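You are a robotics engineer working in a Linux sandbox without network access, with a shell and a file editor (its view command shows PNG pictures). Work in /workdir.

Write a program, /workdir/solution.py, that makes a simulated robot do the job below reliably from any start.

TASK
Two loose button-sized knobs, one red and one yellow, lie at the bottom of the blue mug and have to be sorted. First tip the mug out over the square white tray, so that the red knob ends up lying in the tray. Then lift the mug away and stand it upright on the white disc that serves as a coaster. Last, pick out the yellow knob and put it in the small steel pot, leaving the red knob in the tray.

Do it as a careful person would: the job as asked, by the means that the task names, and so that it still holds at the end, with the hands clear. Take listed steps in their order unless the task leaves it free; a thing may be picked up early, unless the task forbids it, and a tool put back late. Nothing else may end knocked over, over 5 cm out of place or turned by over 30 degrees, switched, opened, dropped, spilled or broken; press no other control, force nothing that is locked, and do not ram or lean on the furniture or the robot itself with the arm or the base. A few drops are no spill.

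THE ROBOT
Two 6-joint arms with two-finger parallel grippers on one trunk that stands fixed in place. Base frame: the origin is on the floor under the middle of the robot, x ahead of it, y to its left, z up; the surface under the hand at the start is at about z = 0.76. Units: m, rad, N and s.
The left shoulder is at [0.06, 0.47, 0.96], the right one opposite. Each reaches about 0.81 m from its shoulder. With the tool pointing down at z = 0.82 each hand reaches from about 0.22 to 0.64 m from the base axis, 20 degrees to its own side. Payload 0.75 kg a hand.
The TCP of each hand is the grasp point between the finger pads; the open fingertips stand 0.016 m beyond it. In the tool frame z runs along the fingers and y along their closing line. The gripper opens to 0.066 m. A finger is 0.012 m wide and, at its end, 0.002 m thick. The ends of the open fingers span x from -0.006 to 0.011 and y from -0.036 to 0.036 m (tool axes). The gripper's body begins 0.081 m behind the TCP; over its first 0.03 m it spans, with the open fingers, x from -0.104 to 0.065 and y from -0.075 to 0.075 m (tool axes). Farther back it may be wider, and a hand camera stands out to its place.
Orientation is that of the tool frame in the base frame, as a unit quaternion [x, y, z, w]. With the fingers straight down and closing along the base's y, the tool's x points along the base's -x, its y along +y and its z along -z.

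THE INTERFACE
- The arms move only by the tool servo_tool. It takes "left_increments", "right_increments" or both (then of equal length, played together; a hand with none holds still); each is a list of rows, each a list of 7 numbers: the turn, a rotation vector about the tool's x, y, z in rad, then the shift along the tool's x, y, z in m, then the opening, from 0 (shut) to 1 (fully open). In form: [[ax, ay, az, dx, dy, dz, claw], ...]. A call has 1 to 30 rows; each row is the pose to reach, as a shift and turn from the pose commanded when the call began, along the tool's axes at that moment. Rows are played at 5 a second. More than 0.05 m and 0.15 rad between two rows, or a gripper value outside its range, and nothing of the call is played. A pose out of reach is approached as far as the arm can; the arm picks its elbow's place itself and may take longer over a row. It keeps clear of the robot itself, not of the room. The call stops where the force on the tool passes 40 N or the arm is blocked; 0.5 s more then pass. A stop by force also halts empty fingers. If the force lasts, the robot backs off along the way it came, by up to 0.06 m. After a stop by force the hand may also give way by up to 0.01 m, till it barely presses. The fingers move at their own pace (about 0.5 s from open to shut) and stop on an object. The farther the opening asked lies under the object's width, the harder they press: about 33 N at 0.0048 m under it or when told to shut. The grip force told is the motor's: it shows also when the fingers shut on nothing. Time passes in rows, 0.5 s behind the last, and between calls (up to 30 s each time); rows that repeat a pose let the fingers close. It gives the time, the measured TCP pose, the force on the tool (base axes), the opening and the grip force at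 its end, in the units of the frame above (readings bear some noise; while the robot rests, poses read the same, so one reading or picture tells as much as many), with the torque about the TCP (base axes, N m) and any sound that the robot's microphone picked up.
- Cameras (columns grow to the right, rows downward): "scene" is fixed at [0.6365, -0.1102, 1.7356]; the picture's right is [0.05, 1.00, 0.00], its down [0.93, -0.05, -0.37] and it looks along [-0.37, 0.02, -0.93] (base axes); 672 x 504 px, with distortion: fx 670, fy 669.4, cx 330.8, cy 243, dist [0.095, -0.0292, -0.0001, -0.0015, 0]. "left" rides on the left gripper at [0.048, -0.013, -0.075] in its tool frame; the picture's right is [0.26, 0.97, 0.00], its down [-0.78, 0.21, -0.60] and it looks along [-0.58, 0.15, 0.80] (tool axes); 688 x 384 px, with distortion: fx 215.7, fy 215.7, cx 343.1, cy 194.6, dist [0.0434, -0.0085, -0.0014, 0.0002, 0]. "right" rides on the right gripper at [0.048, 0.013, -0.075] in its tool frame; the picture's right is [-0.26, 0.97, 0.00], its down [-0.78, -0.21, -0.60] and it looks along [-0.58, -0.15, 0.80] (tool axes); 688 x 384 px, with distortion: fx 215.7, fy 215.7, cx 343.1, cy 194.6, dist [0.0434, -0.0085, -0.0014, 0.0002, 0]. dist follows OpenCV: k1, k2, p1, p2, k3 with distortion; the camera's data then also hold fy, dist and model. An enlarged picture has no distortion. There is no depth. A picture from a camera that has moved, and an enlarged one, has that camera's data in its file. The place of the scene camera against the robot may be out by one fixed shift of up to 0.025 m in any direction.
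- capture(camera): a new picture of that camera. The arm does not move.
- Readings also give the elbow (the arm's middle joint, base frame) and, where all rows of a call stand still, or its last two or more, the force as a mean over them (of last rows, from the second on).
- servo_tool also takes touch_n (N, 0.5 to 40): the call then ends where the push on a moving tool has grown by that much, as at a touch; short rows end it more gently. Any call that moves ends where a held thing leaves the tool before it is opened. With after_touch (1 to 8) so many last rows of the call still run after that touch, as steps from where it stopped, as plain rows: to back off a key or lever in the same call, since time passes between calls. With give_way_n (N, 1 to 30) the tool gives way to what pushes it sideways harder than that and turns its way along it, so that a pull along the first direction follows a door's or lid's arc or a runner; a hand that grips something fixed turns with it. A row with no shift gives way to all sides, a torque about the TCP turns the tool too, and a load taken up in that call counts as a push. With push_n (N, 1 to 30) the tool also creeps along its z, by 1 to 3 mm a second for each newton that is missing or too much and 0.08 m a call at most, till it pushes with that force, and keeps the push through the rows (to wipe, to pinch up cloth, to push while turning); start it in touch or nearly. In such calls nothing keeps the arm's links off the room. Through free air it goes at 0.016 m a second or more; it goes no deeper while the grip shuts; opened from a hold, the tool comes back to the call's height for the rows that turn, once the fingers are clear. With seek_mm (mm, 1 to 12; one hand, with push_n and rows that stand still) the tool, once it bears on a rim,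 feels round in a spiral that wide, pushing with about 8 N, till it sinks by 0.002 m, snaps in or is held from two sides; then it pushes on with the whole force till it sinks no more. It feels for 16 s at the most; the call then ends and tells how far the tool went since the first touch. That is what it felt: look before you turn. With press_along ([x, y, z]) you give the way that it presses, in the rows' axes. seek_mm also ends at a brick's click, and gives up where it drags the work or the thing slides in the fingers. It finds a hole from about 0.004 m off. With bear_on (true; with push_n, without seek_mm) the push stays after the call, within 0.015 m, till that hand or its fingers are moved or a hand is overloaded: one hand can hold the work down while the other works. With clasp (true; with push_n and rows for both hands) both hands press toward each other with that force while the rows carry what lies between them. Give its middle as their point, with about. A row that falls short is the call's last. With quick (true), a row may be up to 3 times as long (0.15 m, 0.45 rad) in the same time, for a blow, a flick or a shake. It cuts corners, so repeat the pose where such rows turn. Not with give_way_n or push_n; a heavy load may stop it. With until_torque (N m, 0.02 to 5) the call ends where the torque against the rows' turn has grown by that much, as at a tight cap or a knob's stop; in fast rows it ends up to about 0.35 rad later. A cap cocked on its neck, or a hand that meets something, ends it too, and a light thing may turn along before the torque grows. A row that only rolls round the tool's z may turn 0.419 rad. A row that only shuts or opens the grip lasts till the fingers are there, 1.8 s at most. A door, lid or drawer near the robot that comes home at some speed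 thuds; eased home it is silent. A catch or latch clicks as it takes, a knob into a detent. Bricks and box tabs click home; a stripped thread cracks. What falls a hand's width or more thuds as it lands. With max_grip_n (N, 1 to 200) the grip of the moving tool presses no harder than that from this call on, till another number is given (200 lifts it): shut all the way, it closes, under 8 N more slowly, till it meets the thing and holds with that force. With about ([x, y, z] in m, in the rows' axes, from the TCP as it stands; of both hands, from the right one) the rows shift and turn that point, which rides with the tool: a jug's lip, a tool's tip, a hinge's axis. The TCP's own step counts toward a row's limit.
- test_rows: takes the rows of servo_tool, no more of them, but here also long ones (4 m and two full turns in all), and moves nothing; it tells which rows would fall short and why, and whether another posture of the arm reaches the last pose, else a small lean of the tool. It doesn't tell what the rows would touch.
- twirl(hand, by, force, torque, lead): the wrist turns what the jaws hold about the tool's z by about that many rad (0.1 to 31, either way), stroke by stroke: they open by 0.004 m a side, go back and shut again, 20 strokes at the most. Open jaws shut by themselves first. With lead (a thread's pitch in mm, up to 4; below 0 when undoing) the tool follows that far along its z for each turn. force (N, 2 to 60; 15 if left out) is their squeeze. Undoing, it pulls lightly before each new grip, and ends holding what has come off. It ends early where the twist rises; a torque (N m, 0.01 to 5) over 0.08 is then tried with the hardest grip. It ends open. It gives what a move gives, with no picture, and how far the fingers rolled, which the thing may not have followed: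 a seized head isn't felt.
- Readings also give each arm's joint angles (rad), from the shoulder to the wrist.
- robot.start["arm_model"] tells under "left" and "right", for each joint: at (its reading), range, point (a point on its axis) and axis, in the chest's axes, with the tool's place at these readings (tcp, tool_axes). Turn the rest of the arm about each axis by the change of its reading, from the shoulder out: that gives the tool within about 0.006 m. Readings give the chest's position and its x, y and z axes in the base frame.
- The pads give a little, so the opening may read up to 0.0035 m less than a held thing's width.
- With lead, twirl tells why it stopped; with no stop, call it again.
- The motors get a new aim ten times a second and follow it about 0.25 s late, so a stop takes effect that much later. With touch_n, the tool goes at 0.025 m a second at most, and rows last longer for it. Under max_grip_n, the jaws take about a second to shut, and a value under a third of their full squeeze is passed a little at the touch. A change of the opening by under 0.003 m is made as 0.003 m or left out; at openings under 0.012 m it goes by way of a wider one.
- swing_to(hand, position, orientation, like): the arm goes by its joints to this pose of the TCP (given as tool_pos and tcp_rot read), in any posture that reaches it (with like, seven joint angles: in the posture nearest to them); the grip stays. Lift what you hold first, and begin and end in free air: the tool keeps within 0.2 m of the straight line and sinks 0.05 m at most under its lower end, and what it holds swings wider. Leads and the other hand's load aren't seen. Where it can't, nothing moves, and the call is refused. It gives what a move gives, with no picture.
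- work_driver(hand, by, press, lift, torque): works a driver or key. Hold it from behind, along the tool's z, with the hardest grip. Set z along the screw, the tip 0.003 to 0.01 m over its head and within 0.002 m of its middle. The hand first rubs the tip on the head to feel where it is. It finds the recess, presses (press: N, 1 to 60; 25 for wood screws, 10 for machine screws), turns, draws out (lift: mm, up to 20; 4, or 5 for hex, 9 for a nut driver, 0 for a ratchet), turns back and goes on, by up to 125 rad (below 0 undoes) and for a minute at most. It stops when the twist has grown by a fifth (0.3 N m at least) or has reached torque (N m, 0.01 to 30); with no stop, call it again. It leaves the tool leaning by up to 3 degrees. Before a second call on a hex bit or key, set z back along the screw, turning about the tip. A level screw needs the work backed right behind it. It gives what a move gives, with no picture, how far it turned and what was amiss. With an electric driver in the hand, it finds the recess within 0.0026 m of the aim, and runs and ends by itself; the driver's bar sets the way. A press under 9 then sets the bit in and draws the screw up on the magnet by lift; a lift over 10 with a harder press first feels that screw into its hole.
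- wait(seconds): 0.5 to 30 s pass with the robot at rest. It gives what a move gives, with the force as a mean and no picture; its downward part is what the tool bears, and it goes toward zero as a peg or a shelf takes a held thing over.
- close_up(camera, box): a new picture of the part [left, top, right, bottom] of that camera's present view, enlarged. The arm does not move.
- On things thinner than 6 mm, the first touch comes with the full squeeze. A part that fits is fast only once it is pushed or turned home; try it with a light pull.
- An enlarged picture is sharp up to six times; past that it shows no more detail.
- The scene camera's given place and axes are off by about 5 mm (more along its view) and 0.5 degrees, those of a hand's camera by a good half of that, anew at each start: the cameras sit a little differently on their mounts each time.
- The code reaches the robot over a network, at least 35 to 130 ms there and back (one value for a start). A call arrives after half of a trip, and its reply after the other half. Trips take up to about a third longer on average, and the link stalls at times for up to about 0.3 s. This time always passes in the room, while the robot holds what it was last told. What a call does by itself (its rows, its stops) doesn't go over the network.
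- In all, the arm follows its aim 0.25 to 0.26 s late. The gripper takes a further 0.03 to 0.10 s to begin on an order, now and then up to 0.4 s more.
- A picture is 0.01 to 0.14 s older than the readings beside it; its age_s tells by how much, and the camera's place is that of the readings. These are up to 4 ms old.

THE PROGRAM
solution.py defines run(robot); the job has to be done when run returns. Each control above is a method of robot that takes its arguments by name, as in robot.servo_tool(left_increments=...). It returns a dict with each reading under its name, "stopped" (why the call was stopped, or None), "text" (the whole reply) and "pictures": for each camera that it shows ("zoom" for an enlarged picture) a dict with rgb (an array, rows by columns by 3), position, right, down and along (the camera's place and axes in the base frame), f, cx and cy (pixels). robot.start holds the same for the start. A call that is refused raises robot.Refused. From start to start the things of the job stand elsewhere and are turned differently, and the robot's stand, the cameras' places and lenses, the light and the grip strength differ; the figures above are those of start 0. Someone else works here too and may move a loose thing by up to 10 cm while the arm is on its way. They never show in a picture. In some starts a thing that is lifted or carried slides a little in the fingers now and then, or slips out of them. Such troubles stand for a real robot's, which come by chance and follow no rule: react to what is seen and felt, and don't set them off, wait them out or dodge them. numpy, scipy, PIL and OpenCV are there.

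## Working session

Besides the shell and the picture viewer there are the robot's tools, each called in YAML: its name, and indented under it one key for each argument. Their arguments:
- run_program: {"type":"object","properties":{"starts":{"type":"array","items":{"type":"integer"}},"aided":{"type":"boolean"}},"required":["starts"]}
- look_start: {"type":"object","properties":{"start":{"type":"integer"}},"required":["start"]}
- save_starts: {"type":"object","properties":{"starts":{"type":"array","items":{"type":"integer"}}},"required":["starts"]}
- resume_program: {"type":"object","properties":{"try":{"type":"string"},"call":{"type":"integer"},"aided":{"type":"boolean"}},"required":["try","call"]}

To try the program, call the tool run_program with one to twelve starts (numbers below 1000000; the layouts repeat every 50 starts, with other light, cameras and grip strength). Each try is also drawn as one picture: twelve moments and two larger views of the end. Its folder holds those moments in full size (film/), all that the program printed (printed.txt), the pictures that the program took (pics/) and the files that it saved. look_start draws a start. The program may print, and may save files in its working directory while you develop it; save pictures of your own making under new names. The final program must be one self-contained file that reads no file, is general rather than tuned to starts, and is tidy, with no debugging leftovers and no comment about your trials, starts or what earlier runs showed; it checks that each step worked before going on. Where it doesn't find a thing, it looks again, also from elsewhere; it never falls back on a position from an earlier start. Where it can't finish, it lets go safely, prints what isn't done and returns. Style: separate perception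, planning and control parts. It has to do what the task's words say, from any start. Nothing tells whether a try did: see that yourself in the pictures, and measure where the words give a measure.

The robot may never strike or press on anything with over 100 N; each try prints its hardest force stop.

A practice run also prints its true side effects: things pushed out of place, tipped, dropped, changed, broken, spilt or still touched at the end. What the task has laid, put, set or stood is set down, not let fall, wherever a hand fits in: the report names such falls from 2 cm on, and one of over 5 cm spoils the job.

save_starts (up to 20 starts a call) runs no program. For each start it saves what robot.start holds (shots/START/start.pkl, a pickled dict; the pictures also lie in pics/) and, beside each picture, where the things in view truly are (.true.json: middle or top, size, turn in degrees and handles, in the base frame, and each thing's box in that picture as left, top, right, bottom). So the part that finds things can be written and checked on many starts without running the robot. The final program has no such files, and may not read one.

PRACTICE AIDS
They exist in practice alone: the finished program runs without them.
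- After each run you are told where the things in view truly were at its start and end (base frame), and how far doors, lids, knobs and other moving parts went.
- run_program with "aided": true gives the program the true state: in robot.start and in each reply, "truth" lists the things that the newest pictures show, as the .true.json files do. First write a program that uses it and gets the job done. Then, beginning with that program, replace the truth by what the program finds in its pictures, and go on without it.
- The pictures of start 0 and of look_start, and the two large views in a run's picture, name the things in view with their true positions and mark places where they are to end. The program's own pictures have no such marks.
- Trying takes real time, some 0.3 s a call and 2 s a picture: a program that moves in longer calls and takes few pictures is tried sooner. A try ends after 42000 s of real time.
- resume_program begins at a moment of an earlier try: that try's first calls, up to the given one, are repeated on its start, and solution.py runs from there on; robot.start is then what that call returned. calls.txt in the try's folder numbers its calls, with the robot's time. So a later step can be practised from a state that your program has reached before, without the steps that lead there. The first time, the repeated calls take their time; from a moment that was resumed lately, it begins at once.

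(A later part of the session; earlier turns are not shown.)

```bash
cd /workdir && cat dev/src/e_job.py
```

```text
# ======================================================================================
# The job
# ======================================================================================

# The tool's height over the table at which the fingers still clear the pot's rim.
POT_DEPTH = 0.049
# The least difference in yellowness that tells the knobs apart, in square millimetres.
CLEAR_COLOUR = 20


class Job:
    """The steps of the job. Each looks before it acts and checks what came of it."""

    def __init__(self, robot):
        self.robot, self.world = robot, World()
        self.hands = {side: Hand(robot, self.world, side) for side in SHOULDER}
        self.left, self.right = self.hands["left"], self.hands["right"]
        self.cameras = Cameras(robot, self.world, self.hands)
        self.steps = {"find the things": self.survey, "tip the mug out over the tray": self.tip_mug,
                      "stand the mug on the disc": self.rest_mug, "put the yellow knob in the pot": self.sort_knobs}
        self.to_do = list(self.steps)
        # The way back from pouring, which the next step begins with.
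        self.way_back = []
        self.mug_tipped = False

    def work(self):
        setbacks = 0
        while self.to_do:
            try:
                self.steps[self.to_do[0]]()
                del self.to_do[0]
            except Setback as setback:
                setbacks += 1
                if setbacks > 14:
                    raise
                print("Trying again: %s." % setback)
                self.recover()

    def recover(self):
        """Take account of what has slipped, and draw the empty hands back."""
        for hand in self.hands.values():
            if hand.slipped:
                if hand.hold.name == "mug":
                    self.leave_mug(hand, 0.03)
                hand.hold = None
            if hand.hold is None:
                if hand.tool[2, 3] < TABLE + 0.16:
                    hand.follow([shifted(backed(hand.tool, 0.04), 0.03 * Z)], step=0.015)
                self.park(hand)

    def give_up(self):
        """Set down whatever is still held, and draw the hands back."""
        for hand in self.hands.values():
            if hand.hold and not hand.slipped:
                if hand.hold.name == "mug":
                    self.set_mug_aside(hand)
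                else:
                    self.lay_knob(hand, 0.0)
        self.recover()

    # ---- moving and looking ----

    @staticmethod
    def lookout(side, x=0.23, y=0.32, z=1.17, lean=0.2, inward=0.3):
        """A pose high on a hand's own side, from which its camera overlooks the table."""
        sign = np.sign(SHOULDER[side][1])
        return pose(pointing(-sign * inward, lean), [x, sign * y, z])

    def way(self, hand, goal, margin=0.025):
        return transit(Room(self.world), hand.side, hand.tool, goal, hand.points, margin)

    def travel(self, hand, goal):
        path = self.way(hand, goal)
        return path is not None and hand.follow(path, step=0.04)

    def park(self, hand):
        hand.opening = 0.0 if hand.hold else 1.0
        goal = self.lookout(hand.side)
        if np.linalg.norm((hand.tool - goal)[:3, 3]) > 0.05 and not self.travel(hand, goal):
            hand.follow([shifted(hand.tool, 0.1 * Z), goal])

    def make_room(self, hand):
        """Get the other arm out of this one's way."""
        self.park(self.left if hand is self.right else self.right)

    def survey(self):
        """Find all four things, from as many places as it takes."""
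        for hand in self.hands.values():
            hand.follow([self.lookout(hand.side)], step=0.04)
        for place in (None, (0.26, 0.2, 1.12, 0.15, 0.0), (0.3, 0.36, 1.08, 0.0, 0.6), (0.22, 0.25, 1.2, 0.35, -0.2)):
            for name in ("right", "left", "scene") if place else ("scene", "right", "left"):
                if place and name in self.hands:
                    self.hands[name].follow([self.lookout(name, *place)], step=0.04)
                self.cameras.look(name, *self.unconfirmed())
            if place and not self.unconfirmed():
                break
        if self.world.known != set(OUTLINES):
            raise Failure("not found: " + ", ".join(sorted(set(OUTLINES) - self.world.known)))
        for name in self.unconfirmed():
            self.locate(self.nearer_hand(self.world.place(name)), name)
        self.world.widen_free_span()
        for hand in (self.left, self.right):
            self.calibrate(hand)

    def calibrate(self, hand):
        """Let a hand's camera see its fingertips before the tray's white floor."""
        for choice in range(3):
            self.confirm("tray", self.others(hand), np.inf)
            if self.overlook(hand, self.world.place("tray"), 0.15, choice) and self.world.fit_fingers(self.cameras.picture(hand.side)):
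                return

    def unconfirmed(self):
        return [name for name in OUTLINES if len(self.world.witnesses[name]) < 2]

    def overlook(self, hand, target, distance, choice=0):
        """Bring a point before a hand's camera; tells whether that could be done."""
        self.make_room(hand)
        hand.opening = 1.0
        options = list(vantages(self.world, hand.side, target, distance))
        return bool(options) and self.travel(hand, options[choice % len(options)])

    def locate(self, hand, name, distance=0.3):
        """Bring a thing before a hand's camera, looking from elsewhere if it isn't where it was."""
        turn_seen = name != "mug"
        for attempt in range(6):
            target = self.world.place(name) + 0.04 * Z
            arrived = self.overlook(hand, target, distance + 0.02 * attempt, attempt)
            seen = self.cameras.look(hand.side, name) if arrived else set()
            turn_seen |= "turn" in seen
            if not (name in seen and turn_seen):
                for other in self.others(hand):
                    turn_seen |= "turn" in self.cameras.look(other, *({name} - seen))
            if name in seen and turn_seen and np.hypot(*(self.world.place(name) - target)[:2]) < 0.04:
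                return
        raise Failure("the %s can't be found" % name)

    def others(self, hand):
        """The cameras that a hand doesn't carry."""
        return ["scene"] + [side for side in self.hands if side != hand.side]

    def confirm(self, name, cameras, within=0.015):
        """Make sure, with the first of these cameras that sees it, that a thing hasn't been moved."""
        before = self.world.place(name)
        any(name in self.cameras.look(camera, name) for camera in cameras)
        if np.linalg.norm(self.world.place(name) - before) > within:
            raise Setback("the %s has been moved" % name)

    # ---- the mug ----

    def take_mug(self, hand, suits):
        """Pinch the mug's wall, by a grip that suits, and lift it a little."""
        self.locate(hand, "mug")
        self.world.widen_free_span()
        grip = self.mug_grip(hand, suits)
        if grip is None:
            raise Setback("the %s hand can't reach the mug" % hand.side)
        self.lift_mug(hand, self.close_in(hand, grip, RIM_OPENING), grip)

    def lift_mug(self, hand, tool, grip):
        self.world.mug_handled = True
        if not 0.002 < hand.grip(0) < 0.009:
            hand.grip(RIM_OPENING)
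            raise Setback("the fingers missed the mug's wall")
        self.world.known.discard("mug")
        hand.hold = Hold("mug", grip)
        hand.move([shifted(tool, 0.03 * Z)], step=0.008)

    def mug_grip(self, hand, suits):
        room = Room(self.world, without=["mug"])
        grips = [] if self.world.mug_fallen else plan_rim_grips(room, hand.side)
        return next((grip for grip in grips if suits(room, grip)), None)

    def close_in(self, hand, grip, opening):
        """Bring the fingers astride the mug's wall, watching that it stays where it was. Returns the tool's pose."""
        planned = self.world.thing("mug")
        hand.opening = opening / FULL_OPENING
        for height in (0.075, 0.05):
            goal = backed(self.world.thing("mug") @ grip, height)
            hand.move(self.way(hand, goal) if height > 0.06 else [goal], 0.004)
            seen = self.cameras.look(hand.side)
            shift = twist_between(planned, self.world.thing("mug"))
            if "mug" not in seen and height < 0.06 or np.linalg.norm(shift[3:]) > 0.02 or np.linalg.norm(shift[:3]) > 0.3:
                raise Setback("the mug is not where it was")
        tool = self.world.thing("mug") @ grip
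        hand.move([backed(tool, 0.05)], 0.0025)
        hand.move([tool], step=0.012)
        hand.settle(tool, 0.003, tries=2)
        return tool

    def check_hold(self, hand):
        """See how the mug sits in the fingers now; tells whether it is still held deep."""
        view = self.cameras.view(hand.side)
        grip = held_mug(view, self.world.mount(view), hand.hold.grip)
        if grip is not None:
            hand.hold = Hold("mug", grip)
        return grip is not None and grip[2, 3] < MUG_HEIGHT - 0.4 * RIM_DEPTH

    def leave_mug(self, hand, spread):
        """Take the mug to stand where the hand has last held it."""
        mug = hand.tool @ inverse(hand.hold.grip)
        self.world.assume("mug", upright(apply(mug, MUG_HEIGHT / 2 * Z), bearing(mug[:3, 0])), [spread, spread, 25 * spread])
        hand.hold = None

    def stand_mug(self, hand, spots, before_landing):
        """Carry the mug low to the first of these spots that allows it, set it down there and rise out of it."""
        self.check_hold(hand)
        room, choices = Room(self.world), itertools.product(spots, (0.02, 0.008))
        way = next(filter(None, (plan_set_down(room, hand.side, hand.tool, hand.hold.grip, *choice) for choice in choices)), None)
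        if way is None:
            raise Failure("there is no way to set the mug down")
        path, mug = way
        hand.move(path, step=0.02, angle=0.1)
        before_landing()
        self.check_hold(hand)
        tool = mug @ hand.hold.grip
        hand.move([backed(tool, 0.025)], 0.003)
        hand.move([backed(tool, 0.01)], step=0.007)
        hand.follow([backed(tool, -0.008)], step=0.004)
        hand.relax()
        self.leave_mug(hand, 0.006)
        hand.grip(RIM_OPENING)
        hand.follow([backed(hand.tool, 0.065)], step=0.015)

    def set_mug_aside(self, hand):
        """Stand the held mug on a free spot that both hands reach or, failing that, where it is."""
        cameras = self.others(hand)
        self.confirm("tray", cameras, np.inf)
        for camera in cameras if self.mug_tipped else []:
            self.spot_knobs(camera, lambda: self.world.inside("tray"))
        foot = (hand.tool @ inverse(hand.hold.grip))[:2, 3]
        spots = plan_handover(Room(self.world)) + [np.r_[foot, self.world.level(foot)]]
        self.stand_mug(hand, spots, lambda: self.confirm("tray", cameras))

    def raise_mug(self):
        """Take the fallen mug by its rim and stand it up. If no hand reaches its mouth, turn that round instead."""
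        options = plan_raisings(Room(self.world, without=["mug"]))
        if not options:
            return self.swivel_mug()
        side, place, slant = options[0]
        hand = self.hands[side]
        self.make_room(hand)
        self.close_in(hand, rim_grip(*place, slant), RIM_OPENING + rim_span(slant))
        for tool, width in raising_steps(self.world.thing("mug"), place, slant):
            hand.move([tool], step=0.006)
            hand.grip(width)
        self.lift_mug(hand, tool, rim_grip(*place))
        self.set_mug_aside(hand)

    def swivel_mug(self):
        options = plan_swivels(Room(self.world, without=["mug"]))
        if not options:
            raise Failure("the fallen mug can't be reached")
        side, path = options[0]
        hand = self.hands[side]
        self.make_room(hand)
        hand.opening = 1.0
        hand.move(self.way(hand, backed(path[0], 0.05)), 0.003)
        self.confirm("mug", [side])
        hand.move([shifted(tool, -0.012 * Z) for tool in path], step=0.008, angle=0.06)
        hand.move([shifted(path[-1], 0.05 * Z)], step=0.012)
        motion = path[-1] @ inverse(path[0])
        self.world.assume("mug", motion @ self.world.thing("mug"))

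    def recover_mug(self):
        """See where the mug has got to, and stand it up if it has fallen over."""
        for _ in range(5):
            self.locate(self.nearer_hand(self.world.place("mug")), "mug")
            if not self.world.mug_fallen:
                return
            self.raise_mug()
        raise Failure("the mug can't be stood up")

    def hold_mug(self, suits=lambda room, grip: True):
        """Have the mug in the left hand. If that can't reach it, the right hand first brings it nearer."""
        if self.left.hold:
            return
        if self.world.mug_handled and not self.right.hold:
            self.recover_mug()
        if self.right.hold or self.mug_grip(self.left, suits) is None:
            if not self.right.hold:
                self.take_mug(self.right, lambda room, grip: True)
            self.set_mug_aside(self.right)
        self.take_mug(self.left, suits)

    def ask_for_new_grip(self, hand):
        self.set_mug_aside(hand)
        raise Setback("the mug needs a new grip")

    def tip_mug(self):
        hand = self.left
        self.hold_mug(lambda room, grip: plan_tipping(room, hand.side, backed(self.world.thing("mug") @ grip, 0.03), grip))
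        self.confirm("tray", self.others(hand), np.inf)
        plan = self.check_hold(hand) and plan_tipping(Room(self.world), hand.side, hand.tool, hand.hold.grip)
        if not plan:
            self.ask_for_new_grip(hand)
        lining_up, tilting, beyond = plan
        hand.move(lining_up, step=0.02, angle=0.1)
        self.confirm("tray", self.others(hand))
        if not self.check_hold(hand):
            self.ask_for_new_grip(hand)
        self.mug_tipped = True
        hand.move(tilting, step=0.015, angle=0.055)
        hand.settle(tilting[-1], 0.004)
        hand.move(beyond[:8], angle=0.012)
        hand.move(beyond[8:], angle=0.03)
        self.robot.wait(seconds=1.0)
        self.way_back = [shifted(tool, 0.015 * Z) for tool in (tilting + beyond)[::-1]]

    def mug_is_on_disc(self):
        world = self.world
        return "mug" in world.known and not world.mug_fallen and np.hypot(*(world.place("mug") - world.place("disc"))[:2]) < 0.014

    def rest_mug(self):
        hand, way_back, self.way_back = self.left, self.way_back, []
        if way_back:
            hand.follow(way_back, step=0.015, angle=0.055)
        if not self.mug_is_on_disc():
            self.hold_mug()
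            self.confirm("disc", self.others(hand), np.inf)
            self.stand_mug(hand, [self.world.place("disc") + DISC_HEIGHT * Z], lambda: self.confirm("disc", ["scene", "left"]))
        self.locate(hand, "mug")
        self.confirm("disc", ["left", "scene"], np.inf)
        if not self.mug_is_on_disc():
            raise Setback("the mug is off the middle of the disc")

    # ---- the knobs ----

    def spot_knobs(self, camera, area):
        return self.world.note_knobs(self.cameras.knobs_in(camera, area))

    def nearer_hand(self, point):
        return self.left if point[1] > -0.05 else self.right

    def holds_knob(self, name):
        """Look into the pot or the mug for a knob."""
        for choice in range(3):
            self.locate(self.left, name)
            if self.overlook(self.left, self.world.place(name), 0.24, choice) and \
                    self.cameras.knobs_in("left", lambda: self.world.inside(name)):
                return True
        return False

    def inspect(self, knob, choice=0):
        """Look at a knob from close by; tells whether it was seen."""
        hand = self.nearer_hand(knob.centre)
        return self.overlook(hand, knob.centre, 0.19, choice) and knob in self.spot_knobs(hand.side, lambda: self.world.around(knob))

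    def count_knobs(self):
        """Account for both knobs. Leaves those that lie in the open in the world; returns how many are in the pot."""
        world, sightings = self.world, Counter()

        def sure():
            """The knobs that have been seen twice; those seen once get a second look."""
            for knob in [knob for knob, count in sightings.items() if count == 1]:
                if knob in world.knobs and sum(sightings[other] > 1 for other in world.knobs) < 2:
                    sightings[knob] += 1 if self.inspect(knob) else -1
            return [knob for knob, count in sightings.most_common() if count > 1 and knob in world.knobs][:2]

        for hand in self.hands.values():
            self.park(hand)
        self.confirm("tray", ["scene", "right", "left"], np.inf)
        for camera in ("right", "left", "scene"):
            sightings.update(self.spot_knobs(camera, lambda: world.inside("tray")))
        potted = len(sure()) < 2 and self.holds_knob("pot")
        for corner in itertools.product((-0.06, 0.06), repeat=2):
            target = apply(world.thing("tray"), np.array([*corner, 0]))
            hand = self.nearer_hand(target)
            if len(sure()) + potted < 2 and self.overlook(hand, target, 0.27):
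                sightings.update(self.spot_knobs(hand.side, lambda: world.inside("tray")))
        world.knobs = sure()
        if len(world.knobs) + potted < 2 and self.holds_knob("mug"):
            self.to_do = list(self.steps)[1:]
            raise Setback("a knob is still in the mug")
        middles = [np.array([x, y, TABLE]) for x in (0.29, 0.46) for y in np.arange(-0.42, 0.5, 0.17)]
        for middle in sorted(middles, key=lambda point: np.linalg.norm(point - (world.place("tray") + world.place("pot")) / 2)):
            hand = self.nearer_hand(middle)
            if len(sure()) + potted < 2 and self.overlook(hand, middle, 0.3):
                sightings.update(self.spot_knobs(hand.side, lambda: world.on_table(middle, 0.1)))
        world.knobs = sure()
        if len(world.knobs) + potted != 2:
            raise Setback("the two knobs can't be made out")
        return potted

    def colours_are_clear(self):
        return np.ptp([knob.yellowness for knob in self.world.knobs]) > CLEAR_COLOUR

    def sort_knobs(self):
        world = self.world
        for hand in self.hands.values():
            if hand.hold:
                self.lay_knob(hand, 0.0)
        for _ in range(8):
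            potted = self.count_knobs()
            for choice, knob in itertools.product((0, 4), [] if potted else list(world.knobs)):
                if not self.colours_are_clear():
                    self.inspect(knob, choice)
            red, *yellow = sorted(world.knobs, key=lambda knob: knob.yellowness)
            if potted and red.yellowness > CLEAR_COLOUR:
                raise Failure("the wrong knob is in the pot")
            if not world.in_tray(red.centre):
                self.shift_knob(red)
            elif yellow:
                self.pot_knob(yellow[0])
            elif self.mug_is_on_disc():
                return
            else:
                self.to_do = list(self.steps)[2:]
                raise Setback("the mug is no longer on the disc")
        raise Failure("the knobs can't be sorted")

    def pinches(self, hand, knob):
        return plan_knob_pinches(Room(self.world, without=[knob]), hand.side, knob)

    def pot_knob(self, knob):
        """Bring the knob that is taken for the yellow one to the pot, or at least nearer to that."""
        # Where two knobs touch, the colour of one may have been put down to the other.
        hand, clear = self.left, self.colours_are_clear() and np.ptp([k.centre for k in self.world.knobs], axis=0).max() > 0.03
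        if not self.pinches(hand, knob):
            return self.shift_knob(knob)
        self.take_knob(hand, knob)
        if not clear:
            knob.yellowness = self.held_colour(hand)
            if knob.yellowness < CLEAR_COLOUR:
                return self.lay_knob(hand, knob.yellowness)
        self.confirm("pot", self.others(hand), np.inf)
        for _ in range(3):
            before = self.world.place("pot")
            way = plan_lowering(Room(self.world), hand.side, hand.tool, before + POT_DEPTH * Z, hand.points, 0.08)
            hand.move(way and way[0], 0.004, step=0.025, angle=0.12)
            seen = any("pot" in self.cameras.look(camera, "pot") for camera in [hand.side] + self.others(hand))
            if seen and np.linalg.norm(self.world.place("pot") - before) < 0.015:
                return self.leave_in_pot(hand, pose(way[1][:3, :3], self.world.place("pot") + POT_DEPTH * Z))
        self.lay_knob(hand, knob.yellowness)

    def shift_knob(self, knob):
        """Bring a knob to a clear spot in the tray, or drag it free if no hand can pinch it."""
        for hand in (self.left, self.right):
            if self.pinches(hand, knob):
                self.take_knob(hand, knob)
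                return self.lay_knob(hand, knob.yellowness)
        for hand in sorted(self.hands.values(), key=lambda hand: np.linalg.norm(knob.centre - SHOULDER[hand.side])):
            if plan_drags(Room(self.world, without=[knob]), hand.side, knob):
                return self.drag_knob(hand, knob)
        raise Failure("a knob can't be reached")

    def hover(self, hand, knob, plan):
        """Come to just short of the pose that `plan()` gives for a knob, correcting by sight. Returns that pose."""
        self.make_room(hand)
        for _ in range(4):
            tool = plan()
            goal = backed(tool, 0.045)
            near = np.abs(twist_between(hand.tool, goal) / [0.2, 0.2, 0.2, 0.015, 0.015, 0.015]).max() < 1
            hand.move([goal] if near else self.way(hand, goal, 0.015), 0.002)
            if knob not in self.spot_knobs(hand.side, lambda: self.world.around(knob)):
                raise Setback("the knob is not where it was")
            error = twist_between(tool, plan())
            if np.linalg.norm(error[:3]) < 0.01 and np.linalg.norm(error[3:]) < 0.003:
                break
        return plan()

    def take_knob(self, hand, knob):
        """Pinch a knob and lift it a little."""
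        def plan():
            options = self.pinches(hand, knob)
            if not options:
                raise Setback("the knob can't be pinched")
            pinch = min(options[:4], key=lambda option: round(np.linalg.norm(turn_vector(option.axes @ hand.tool[:3, :3].T)), 2))
            hand.opening = pinch.opening / FULL_OPENING
            return knob_pinch(knob, pinch.axes, pinch.offset)

        tool = self.hover(hand, knob, plan)
        hand.move([backed(tool, 0.03)], 0.0015, step=0.01)
        hand.move([tool], step=0.007)
        hand.settle(tool, 0.002, tries=2)
        opening = hand.reading.width
        if not 0.012 < hand.grip(0) < 0.026:
            hand.grip(opening)
            raise Setback("the fingers missed the knob")
        self.world.knobs.remove(knob)
        hand.hold = Hold("knob", inverse(knob.place) @ tool)
        hand.move([backed(tool, 0.035)], step=0.01)
        if not any("tray" in self.cameras.look(camera) for camera in ["scene", *self.hands]):
            self.release_knob(hand, tool, 0.035)
            raise Setback("the tray came up with the knob")

    def drag_knob(self, hand, knob):
        def plan():
            options = plan_drags(Room(self.world, without=[knob]), hand.side, knob)
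            if not options:
                raise Setback("the knob can't be dragged")
            return min(options[:3], key=lambda option: round(np.linalg.norm(turn_vector((option[0] @ inverse(hand.tool))[:3, :3])), 2))

        self.hover(hand, knob, lambda: plan()[0])
        first, last = plan()
        hand.opening = 0.0
        hand.move([shifted(first, 0.012 * Z)], 0.0015, step=0.01)
        hand.follow([shifted(first, -0.005 * Z), shifted(last, -0.005 * Z), shifted(last, 0.04 * Z)], step=0.004)

    def held_colour(self, hand):
        """How much yellower the held knob is than the other, seen afresh now that they are apart."""
        for other in self.world.knobs:
            other.yellowness = 0.0
        for camera in self.others(hand):
            self.spot_knobs(camera, lambda: self.world.inside("tray"))
        view = self.cameras.view(hand.side)
        colour = yellowness(view, self.world.mount(view), apply(inverse(hand.hold.grip), 1.2 * KNOB_POINTS))
        colour -= sum(other.yellowness for other in self.world.knobs)
        return colour if abs(colour) > CLEAR_COLOUR else colour + self.show_knob(hand)

    def show_knob(self, hand):
        """Turn the underside of the held knob to the right hand's camera; returns the yellowness seen on it."""
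        viewer = self.right
        vantage = min(vantages(self.world, viewer.side, self.world.place("tray") + 0.1 * Z, 0.28), key=lambda tool: tool[1, 3])
        hand.move(plan_showing(Room(self.world), hand.side, hand.tool, hand.points, apply(vantage, CAMERA_IN_TOOL)))
        self.travel(viewer, vantage)
        knob = apply(hand.tool @ inverse(hand.hold.grip), 2 * KNOB_POINTS)
        view = self.cameras.zoom(viewer.side, knob)
        colour = yellowness(view, self.world.camera(view), knob) if view else 0.0
        self.park(viewer)
        return colour

    def lay_knob(self, hand, colour):
        """Put the held knob down on a clear spot in the tray."""
        room = Room(self.world)
        spot = plan_clear_spots(room)[0]
        way = plan_lowering(room, hand.side, hand.tool, spot + (hand.load[:, 2].max() + 0.001) * Z, hand.points, 0.04)
        hand.move(way and way[0], 0.003, step=0.025, angle=0.12)
        self.release_knob(hand, way[1], 0.04)
        hand.move([backed(way[1], 0.04)], step=0.015)
        self.world.knobs.append(Knob(shifted(STANCES[0], spot), colour))

    def release_knob(self, hand, tool, hover):
        """Go straight down to a pose and open the fingers a little."""
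        hand.move([shifted(tool, hover * Z)], 0.002)
        hand.move([tool], step=0.01)
        hand.settle(tool, 0.002, tries=2)
        hand.hold = None
        hand.grip(hand.reading.width + 0.006)

    def leave_in_pot(self, hand, tool):
        """Let the knob go deep in the pot. The fingers come out shut, so that they can't catch on its rim."""
        self.release_knob(hand, tool, 0.075)
        if hand.grip(0) > 0.009:
            hand.move([shifted(tool, 0.01 * Z)])
            hand.grip(hand.reading.width + 0.007)
            hand.grip(0)
        hand.move([shifted(tool, 0.075 * Z)], step=0.015)


def run(robot):
    job = Job(robot)
    try:
        job.work()
        for hand in job.hands.values():
            job.park(hand)
    except (Failure, robot.Refused) as failure:
        print("Stopping: %s. Not done: %s." % (failure, "; ".join(job.to_do) or "draw the hands back"))
        try:
            job.give_up()
        except (Failure, robot.Refused) as second:
            print("The hands could not be cleared: %s." % second)
```

```bash
cd /workdir && cat dev/src/a_base.py dev/src/d_control.py
```

```text
"""Tip two knobs out of a mug into a tray, stand the mug on a disc, put the yellow knob in a pot.

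The parts, in order: geometry, perception, planning, control, and the steps of the job.
Units are metres, radians and newtons. A pose is a 4 x 4 matrix in the base frame.
"""
import copy
import itertools
from collections import Counter, namedtuple

import cv2
import numpy as np
from scipy.linalg import block_diag
from scipy.spatial.transform import Rotation

# ======================================================================================
# Geometry: the things, poses and the arm
# ======================================================================================

TABLE = 0.76
TRAY_HALF, TRAY_HEIGHT, TRAY_FLOOR, TRAY_INNER = 0.12, 0.03, 0.003, 0.114
DISC_RADIUS, DISC_HEIGHT = 0.06, 0.001
POT_RADIUS, POT_HEIGHT, POT_FLOOR = 0.047, 0.085, 0.007
MUG_RADIUS, MUG_HEIGHT, MUG_FLOOR, MUG_WALL = 0.039, 0.095, 0.007, 0.004
KNOB_RADIUS, KNOB_TOP_RADIUS, KNOB_HEIGHT = 0.01, 0.008, 0.016
# Middle line of the handle in the mug's frame: x toward the handle, z up from the foot.
HANDLE = np.array([[0.043, 0, 0.0775], [0.0495, 0, 0.0804], [0.0595, 0, 0.0763], [0.067, 0, 0.0662],
                   [0.069, 0, 0.054], [0.065, 0, 0.040], [0.056, 0, 0.0256], [0.0446, 0, 0.0166]])

FULL_OPENING = 0.066
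UPPER_ARM, ELBOW_KINK, FOREARM, HAND_LENGTH = np.hypot(0.3, 0.06), np.arctan2(0.06, 0.3), 0.3, 0.2
SHOULDER = {"left": np.array([0.06, 0.47, 0.96]), "right": np.array([0.06, -0.47, 0.96])}
# The left arm counts its waist and both rolls the other way round.
JOINT_SIGNS = {"left": np.array([-1, 1, 1, -1, 1, -1]), "right": np.ones(6)}
# Cross-sections of a finger in the tool's frame: z, its span in x, and its span outward from the half opening.
FINGER = np.array([[0.016, -0.0012, 0.0084, 0, 0.0024], [-0.01, -0.0103, 0.0138, 0.0026, 0.0134], [-0.036, -0.0194, 0.0192, 0, 0.024],
                   [-0.047, -0.026, 0.026, 0, 0.026], [-0.072, -0.026, 0.026, 0, 0.026], [-0.081, -0.026, 0.026, 0, 0.042]])
FINGERTIP, TIP_HALF_WIDTH = np.array([0.0036, 0, 0.016]), 0.005
CAMERA_IN_TOOL = np.array([0.048, 0, -0.075])
TOOL_IN_WRIST = np.array([[0.0, 0, 1], [0, 1, 0], [-1, 0, 0]])

X, Y, Z = np.eye(3)


def unit(v):
    return v / np.maximum(np.linalg.norm(v, axis=-1, keepdims=True), 1e-12)


def wrap(angle):
    return (angle + np.pi) % (2 * np.pi) - np.pi


def heading(angle):
    return np.array([np.cos(angle), np.sin(angle), 0.0])


def bearing(v):
    return np.arctan2(v[1], v[0])


def turn(rotation_vector):
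    return cv2.Rodrigues(np.asarray(rotation_vector, float))[0]


def turn_vector(matrix):
    return Rotation.from_matrix(matrix).as_rotvec()


def pose(rotation=None, position=(0, 0, 0)):
    result = np.eye(4)
    if rotation is not None:
        result[:3, :3] = rotation
    result[:3, 3] = position
    return result


def upright(position, yaw=0.0):
    return pose(turn(Z * yaw), position)


def inverse(p):
    return pose(p[:3, :3].T, -p[:3, :3].T @ p[:3, 3])


def apply(p, points):
    return points @ p[:3, :3].T + p[:3, 3]


def shifted(p, shift):
    return pose(p[:3, :3], p[:3, 3] + shift)


def nudged(p, twist):
    """The pose turned about its own origin and shifted, both along the outer axes."""
    return pose(turn(twist[:3]) @ p[:3, :3], p[:3, 3] + twist[3:])


def twist_between(a, b):
    return np.r_[turn_vector(b[:3, :3] @ a[:3, :3].T), b[:3, 3] - a[:3, 3]]


def distance_between(a, b):
    """How far apart two poses are, a turn counting as the way it takes at a hand's length."""
    return np.linalg.norm(twist_between(a, b) * np.repeat([HAND_LENGTH, 1], 3))


def between(a, b, step=0.02, angle=0.1):
    """Poses along the straight way from a (left out) to b."""
    twist = twist_between(a, b)
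    count = int(max(1, np.ceil(np.linalg.norm(twist[3:]) / step), np.ceil(np.linalg.norm(twist[:3]) / angle)))
    return [nudged(a, twist * k / count) for k in range(1, count + 1)]


def pointing(azimuth, lean):
    """Tool axes for fingers that lean from straight down toward an azimuth, hand camera trailing."""
    return turn(Z * azimuth) @ turn(Y * (np.pi - lean))


def arm_chain(side, joints):
    """The elbow, the wrist and the tool's pose at these joint angles."""
    q = joints * JOINT_SIGNS[side]
    waist = turn(Z * q[0])
    elbow = SHOULDER[side] + UPPER_ARM * (waist @ turn(Y * (q[1] + ELBOW_KINK)))[:, 2]
    forearm = waist @ turn(Y * (q[1] + q[2] - np.pi / 2))
    wrist = elbow + FOREARM * forearm[:, 0]
    axes = forearm @ turn(X * q[3]) @ turn(Y * q[4]) @ turn(X * q[5]) @ TOOL_IN_WRIST
    return elbow, wrist, pose(axes, wrist + HAND_LENGTH * axes[:, 2])


def tool_at(side, joints):
    return arm_chain(side, joints)[2]


def postures(side, tool):
    """The joint angles, elbow up, that reach a tool pose: none, or one for each bend of the wrist."""
    reach = tool[:3, 3] - HAND_LENGTH * tool[:3, 2] - SHOULDER[side]
    cosine = (reach @ reach - UPPER_ARM ** 2 - FOREARM ** 2) / (2 * UPPER_ARM * FOREARM)
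    if abs(cosine) > 1:
        return []
    bend, waist = np.arccos(cosine), bearing(reach)
    lean = np.arctan2(np.hypot(*reach[:2]), reach[2]) - np.arctan2(FOREARM * np.sin(bend), UPPER_ARM + FOREARM * cosine)
    w = (turn(Z * waist) @ turn(Y * (lean + bend - np.pi / 2))).T @ tool[:3, :3] @ TOOL_IN_WRIST.T
    return [JOINT_SIGNS[side] * [waist, lean - ELBOW_KINK, bend + ELBOW_KINK, np.arctan2(s * w[1, 0], -s * w[2, 0]),
                                 s * np.arccos(np.clip(w[0, 0], -1, 1)), np.arctan2(s * w[0, 1], s * w[0, 2])]
            for s in (1, -1)]


def finger_corners(width, sign, sections, margin=0.0):
    return np.array([[x, sign * (width / 2 + y), z + margin] for z, low, high, inner, outer in sections
                     for x in (low - margin, high + margin) for y in (inner - margin, outer + margin)])


def ring(radius, height, count):
    """Points of a level circle, anticlockwise, and their tangents."""
    angles = np.arange(count) * 2 * np.pi / count
    outward = np.c_[np.cos(angles), np.sin(angles), np.zeros(count)]
    return radius * outward + height * Z, np.cross(Z, outward)


# Points on the things' surfaces, each in its own frame.
MUG_BODY = np.vstack([ring(MUG_RADIUS, height, 20)[0] for height in np.linspace(0, MUG_HEIGHT, 5)] + [np.zeros((1, 3))])
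MUG_POINTS = np.vstack([MUG_BODY] + [HANDLE + [0.005, s * 0.008, 0] for s in (1, -1)])
POT_POINTS = np.vstack([ring(POT_RADIUS + 0.002, height, 20)[0] for height in (0, POT_HEIGHT + 0.002)])
KNOB_POINTS = np.vstack([ring(KNOB_RADIUS, -KNOB_HEIGHT / 2, 16)[0], ring(KNOB_TOP_RADIUS, KNOB_HEIGHT / 2 + 0.001, 16)[0]])


class Failure(Exception):
    """A step can't be carried out."""


class Setback(Failure):
    """A step has gone wrong, but may be tried again."""
# ======================================================================================
# Control: the hands and the cameras
# ======================================================================================

# What a hand holds, and the tool's pose in that thing's frame.
Hold = namedtuple("Hold", "name grip")


def reading_of(reply, side):
    tool = pose(Rotation.from_quat(reply[side + "_tcp_rot"]).as_matrix(), reply[side + "_tool_pos"])
    return Reading(side, np.delete(reply[side + "_joint angles"], 2), tool, reply[side + "_width"])


class Hand:
    """One arm. Its methods take true poses and make up for the sag and friction of the soft joints."""

    def __init__(self, robot, world, side):
        self.robot, self.world, self.side = robot, world, side
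        self.reading = reading_of(robot.start, side)
        self.aim = self.reading.tool
        self.opening = 1.0
        # The way each joint last moved, and what it has lagged beyond the expected drag.
        self.sense, self.trim = np.zeros(6), np.zeros(6)
        self.hold = None

    @property
    def tool(self):
        return self.world.true_tool(self.side, self.reading.joints)

    @property
    def load(self):
        """The points of what it holds, in the tool's frame."""
        return self.hold and apply(inverse(self.hold.grip), MUG_POINTS if self.hold.name == "mug" else KNOB_POINTS)

    @property
    def points(self):
        return hand_points(max(self.reading.width, self.opening * FULL_OPENING), self.load)

    @property
    def slipped(self):
        return self.hold is not None and self.reading.width < (0.002 if self.hold.name == "mug" else 0.009)

    def bodies(self):
        """The arm's parts, each as points round a convex body."""
        elbow, wrist, _ = arm_chain(self.side, self.reading.joints)
        ball = lattice(np.full(3, -0.04), np.full(3, 0.04), 0.08)
        parts = [finger_points(self.reading.width), *HAND_PARTS]
        return ([apply(self.tool, part + 0.008 * unit(part - part.mean(axis=0))) for part in parts]
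                + [np.vstack([a + ball, b + ball]) for a, b in ((SHOULDER[self.side], elbow), (elbow, wrist))])

    def command_for(self, joints):
        """What the arm has to be told so that it comes to rest at these readings."""
        _, wrist, tool = arm_chain(self.side, joints)
        laden = self.hold is not None and self.hold.name == "mug"
        lever = np.hypot(*((wrist + tool[:3, 3]) / 2 - SHOULDER[self.side])[:2]) * (1 + 0.2 * laden)
        sag = np.array([0, -0.053 * lever, -0.0066 * (1 + laden), 0, 0, 0])
        friction = np.array([0.001, 0.04 * lever, 0.008, 0.002, 0.003, 0.002])
        return tool_at(self.side, joints + sag + friction * self.sense + self.trim)

    def play(self, aims):
        """Send poses, as the arm reads them, to the robot. Tells whether it went all the way."""
        stops = 0
        while aims:
            batch, aims = aims[:30], aims[30:]
            steps = [inverse(self.aim) @ aim for aim in batch]
            rows = [[*turn_vector(step[:3, :3]).tolist(), *step[:3, 3].tolist(), self.opening] for step in steps]
            reply = self.robot.servo_tool(**{self.side + "_increments": rows})
            halted = reply["stopped"] or "out of reach" in reply["text"]
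            self.reading = reading_of(reply, self.side)
            self.aim = self.reading.tool if halted else batch[-1]
            if self.slipped:
                self.trim = np.zeros(6)
                raise Setback("the %s slipped from the fingers" % self.hold.name)
            if halted:
                stops += 1
                if stops > 2 or "force" not in (reply["stopped"] or ""):
                    self.trim = np.zeros(6)
                    return False
                # In a stretched arm the joints' friction alone can read as the force limit.
                reached = np.argmin([distance_between(self.aim, aim) for aim in batch])
                aims = between(self.aim, batch[reached], 0.045, 0.145) + batch[reached + 1:] + aims
        return True

    def follow(self, path, step=0.03, angle=0.14):
        """Move along straight lines through true poses, by at most `step` and `angle` a row."""
        joints = turning_point = self.reading.joints
        aims, last = [self.aim], self.tool
        for goal in path:
            for tool in between(last, goal, step, angle):
                joints = self.world.joints_for(self.side, tool, joints)
                if joints is None:
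                    return False
                moves = np.abs(joints - turning_point) > 0.003
                self.sense = np.where(moves, np.sign(joints - turning_point), self.sense)
                turning_point = np.where(moves, joints, turning_point)
                aims += between(aims[-1], self.command_for(joints), 0.045, 0.145)
            last = goal
        return self.play(aims[1:] + aims[-1:])

    def settle(self, goal, within, tries=5):
        """Correct what lag is left till the tool is at the goal. For free air only."""
        untried = self.trim
        for _ in range(tries):
            error = twist_between(self.tool, goal)
            if np.linalg.norm(error[3:]) < within and np.linalg.norm(error[:3]) < 0.03:
                return True
            joints = self.world.joints_for(self.side, goal, self.reading.joints)
            if joints is None:
                return False
            self.trim = (self.trim + 0.6 * (joints - self.reading.joints)).clip(-0.06, 0.06)
            if not self.follow([goal]):
                return False
        if np.linalg.norm((self.tool - goal)[:3, 3]) < within + 0.004:
            return True
        # Something is in the way, so this was no lag.
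        self.trim = untried
        return False

    def move(self, path, within=None, **pace):
        """Follow a path that has to be there and to be gone in full; `within` is how near to come to its end."""
        if not (path and self.follow(path, **pace) and (within is None or self.settle(path[-1], within))):
            raise Setback("the %s arm can't get there" % self.side)

    def relax(self):
        """Stop pressing on whatever the hand has met."""
        self.sense = np.zeros(6)
        aim = self.command_for(self.reading.joints)
        self.play(between(self.aim, aim, 0.045, 0.145))

    def grip(self, width):
        """Open or shut the fingers to a width; returns the width they come to."""
        self.opening = float(np.clip(width / FULL_OPENING, 0, 1))
        self.play([self.aim] * 3)
        return self.reading.width


class Cameras:
    """Takes pictures, blanks out the arms in them, and passes what they show to the world."""

    def __init__(self, robot, world, hands):
        self.robot, self.world, self.hands = robot, world, hands

    def picture(self, name, box=None):
        if box is None:
            picture = self.robot.capture(camera=name)["pictures"][name]
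        else:
            picture = self.robot.close_up(camera=name, box=box)["pictures"]["zoom"]
        return View(picture, self.hands[name].reading if name in self.hands else None)

    def view(self, name, box=None):
        view = self.picture(name, box)
        if view.reading:
            view.hide_fingers(self.world.mount(view))
        return view

    def without_arms(self, view):
        camera = self.world.camera(view)
        for hand in self.hands.values():
            for body in ([] if view.reading is hand.reading else hand.bodies()) + ([apply(hand.tool, hand.load)] if hand.hold else []):
                view.hide(body, camera)
        return view

    def look(self, name, *wanted):
        """Update the world from a new picture; returns the names of what it showed."""
        return self.world.observe(self.without_arms(self.view(name)), wanted)

    def zoom(self, name, points):
        """Update the world from a new picture, and enlarge what it shows round these points; None if it doesn't."""
        view = self.without_arms(self.view(name))
        self.world.observe(view)
        reach = np.vstack([points + 0.018 * corner for corner in (X + Z, Y + Z, -X, -Y)])
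        pixels = view.project(reach, self.world.camera(view))
        low, high = np.maximum(pixels.min(axis=0), 0), np.minimum(pixels.max(axis=0), view.size - 1)
        return self.view(name, np.r_[low, high].astype(int).tolist()) if (high - low).min() > 20 else None

    def knobs_in(self, name, area):
        """The knobs that a camera sees in the area that `area()` gives."""
        view = self.zoom(name, area().spots) if len(area().spots) else None
        return find_knobs(self.without_arms(view), self.world.camera(view), area()) if view else []
```

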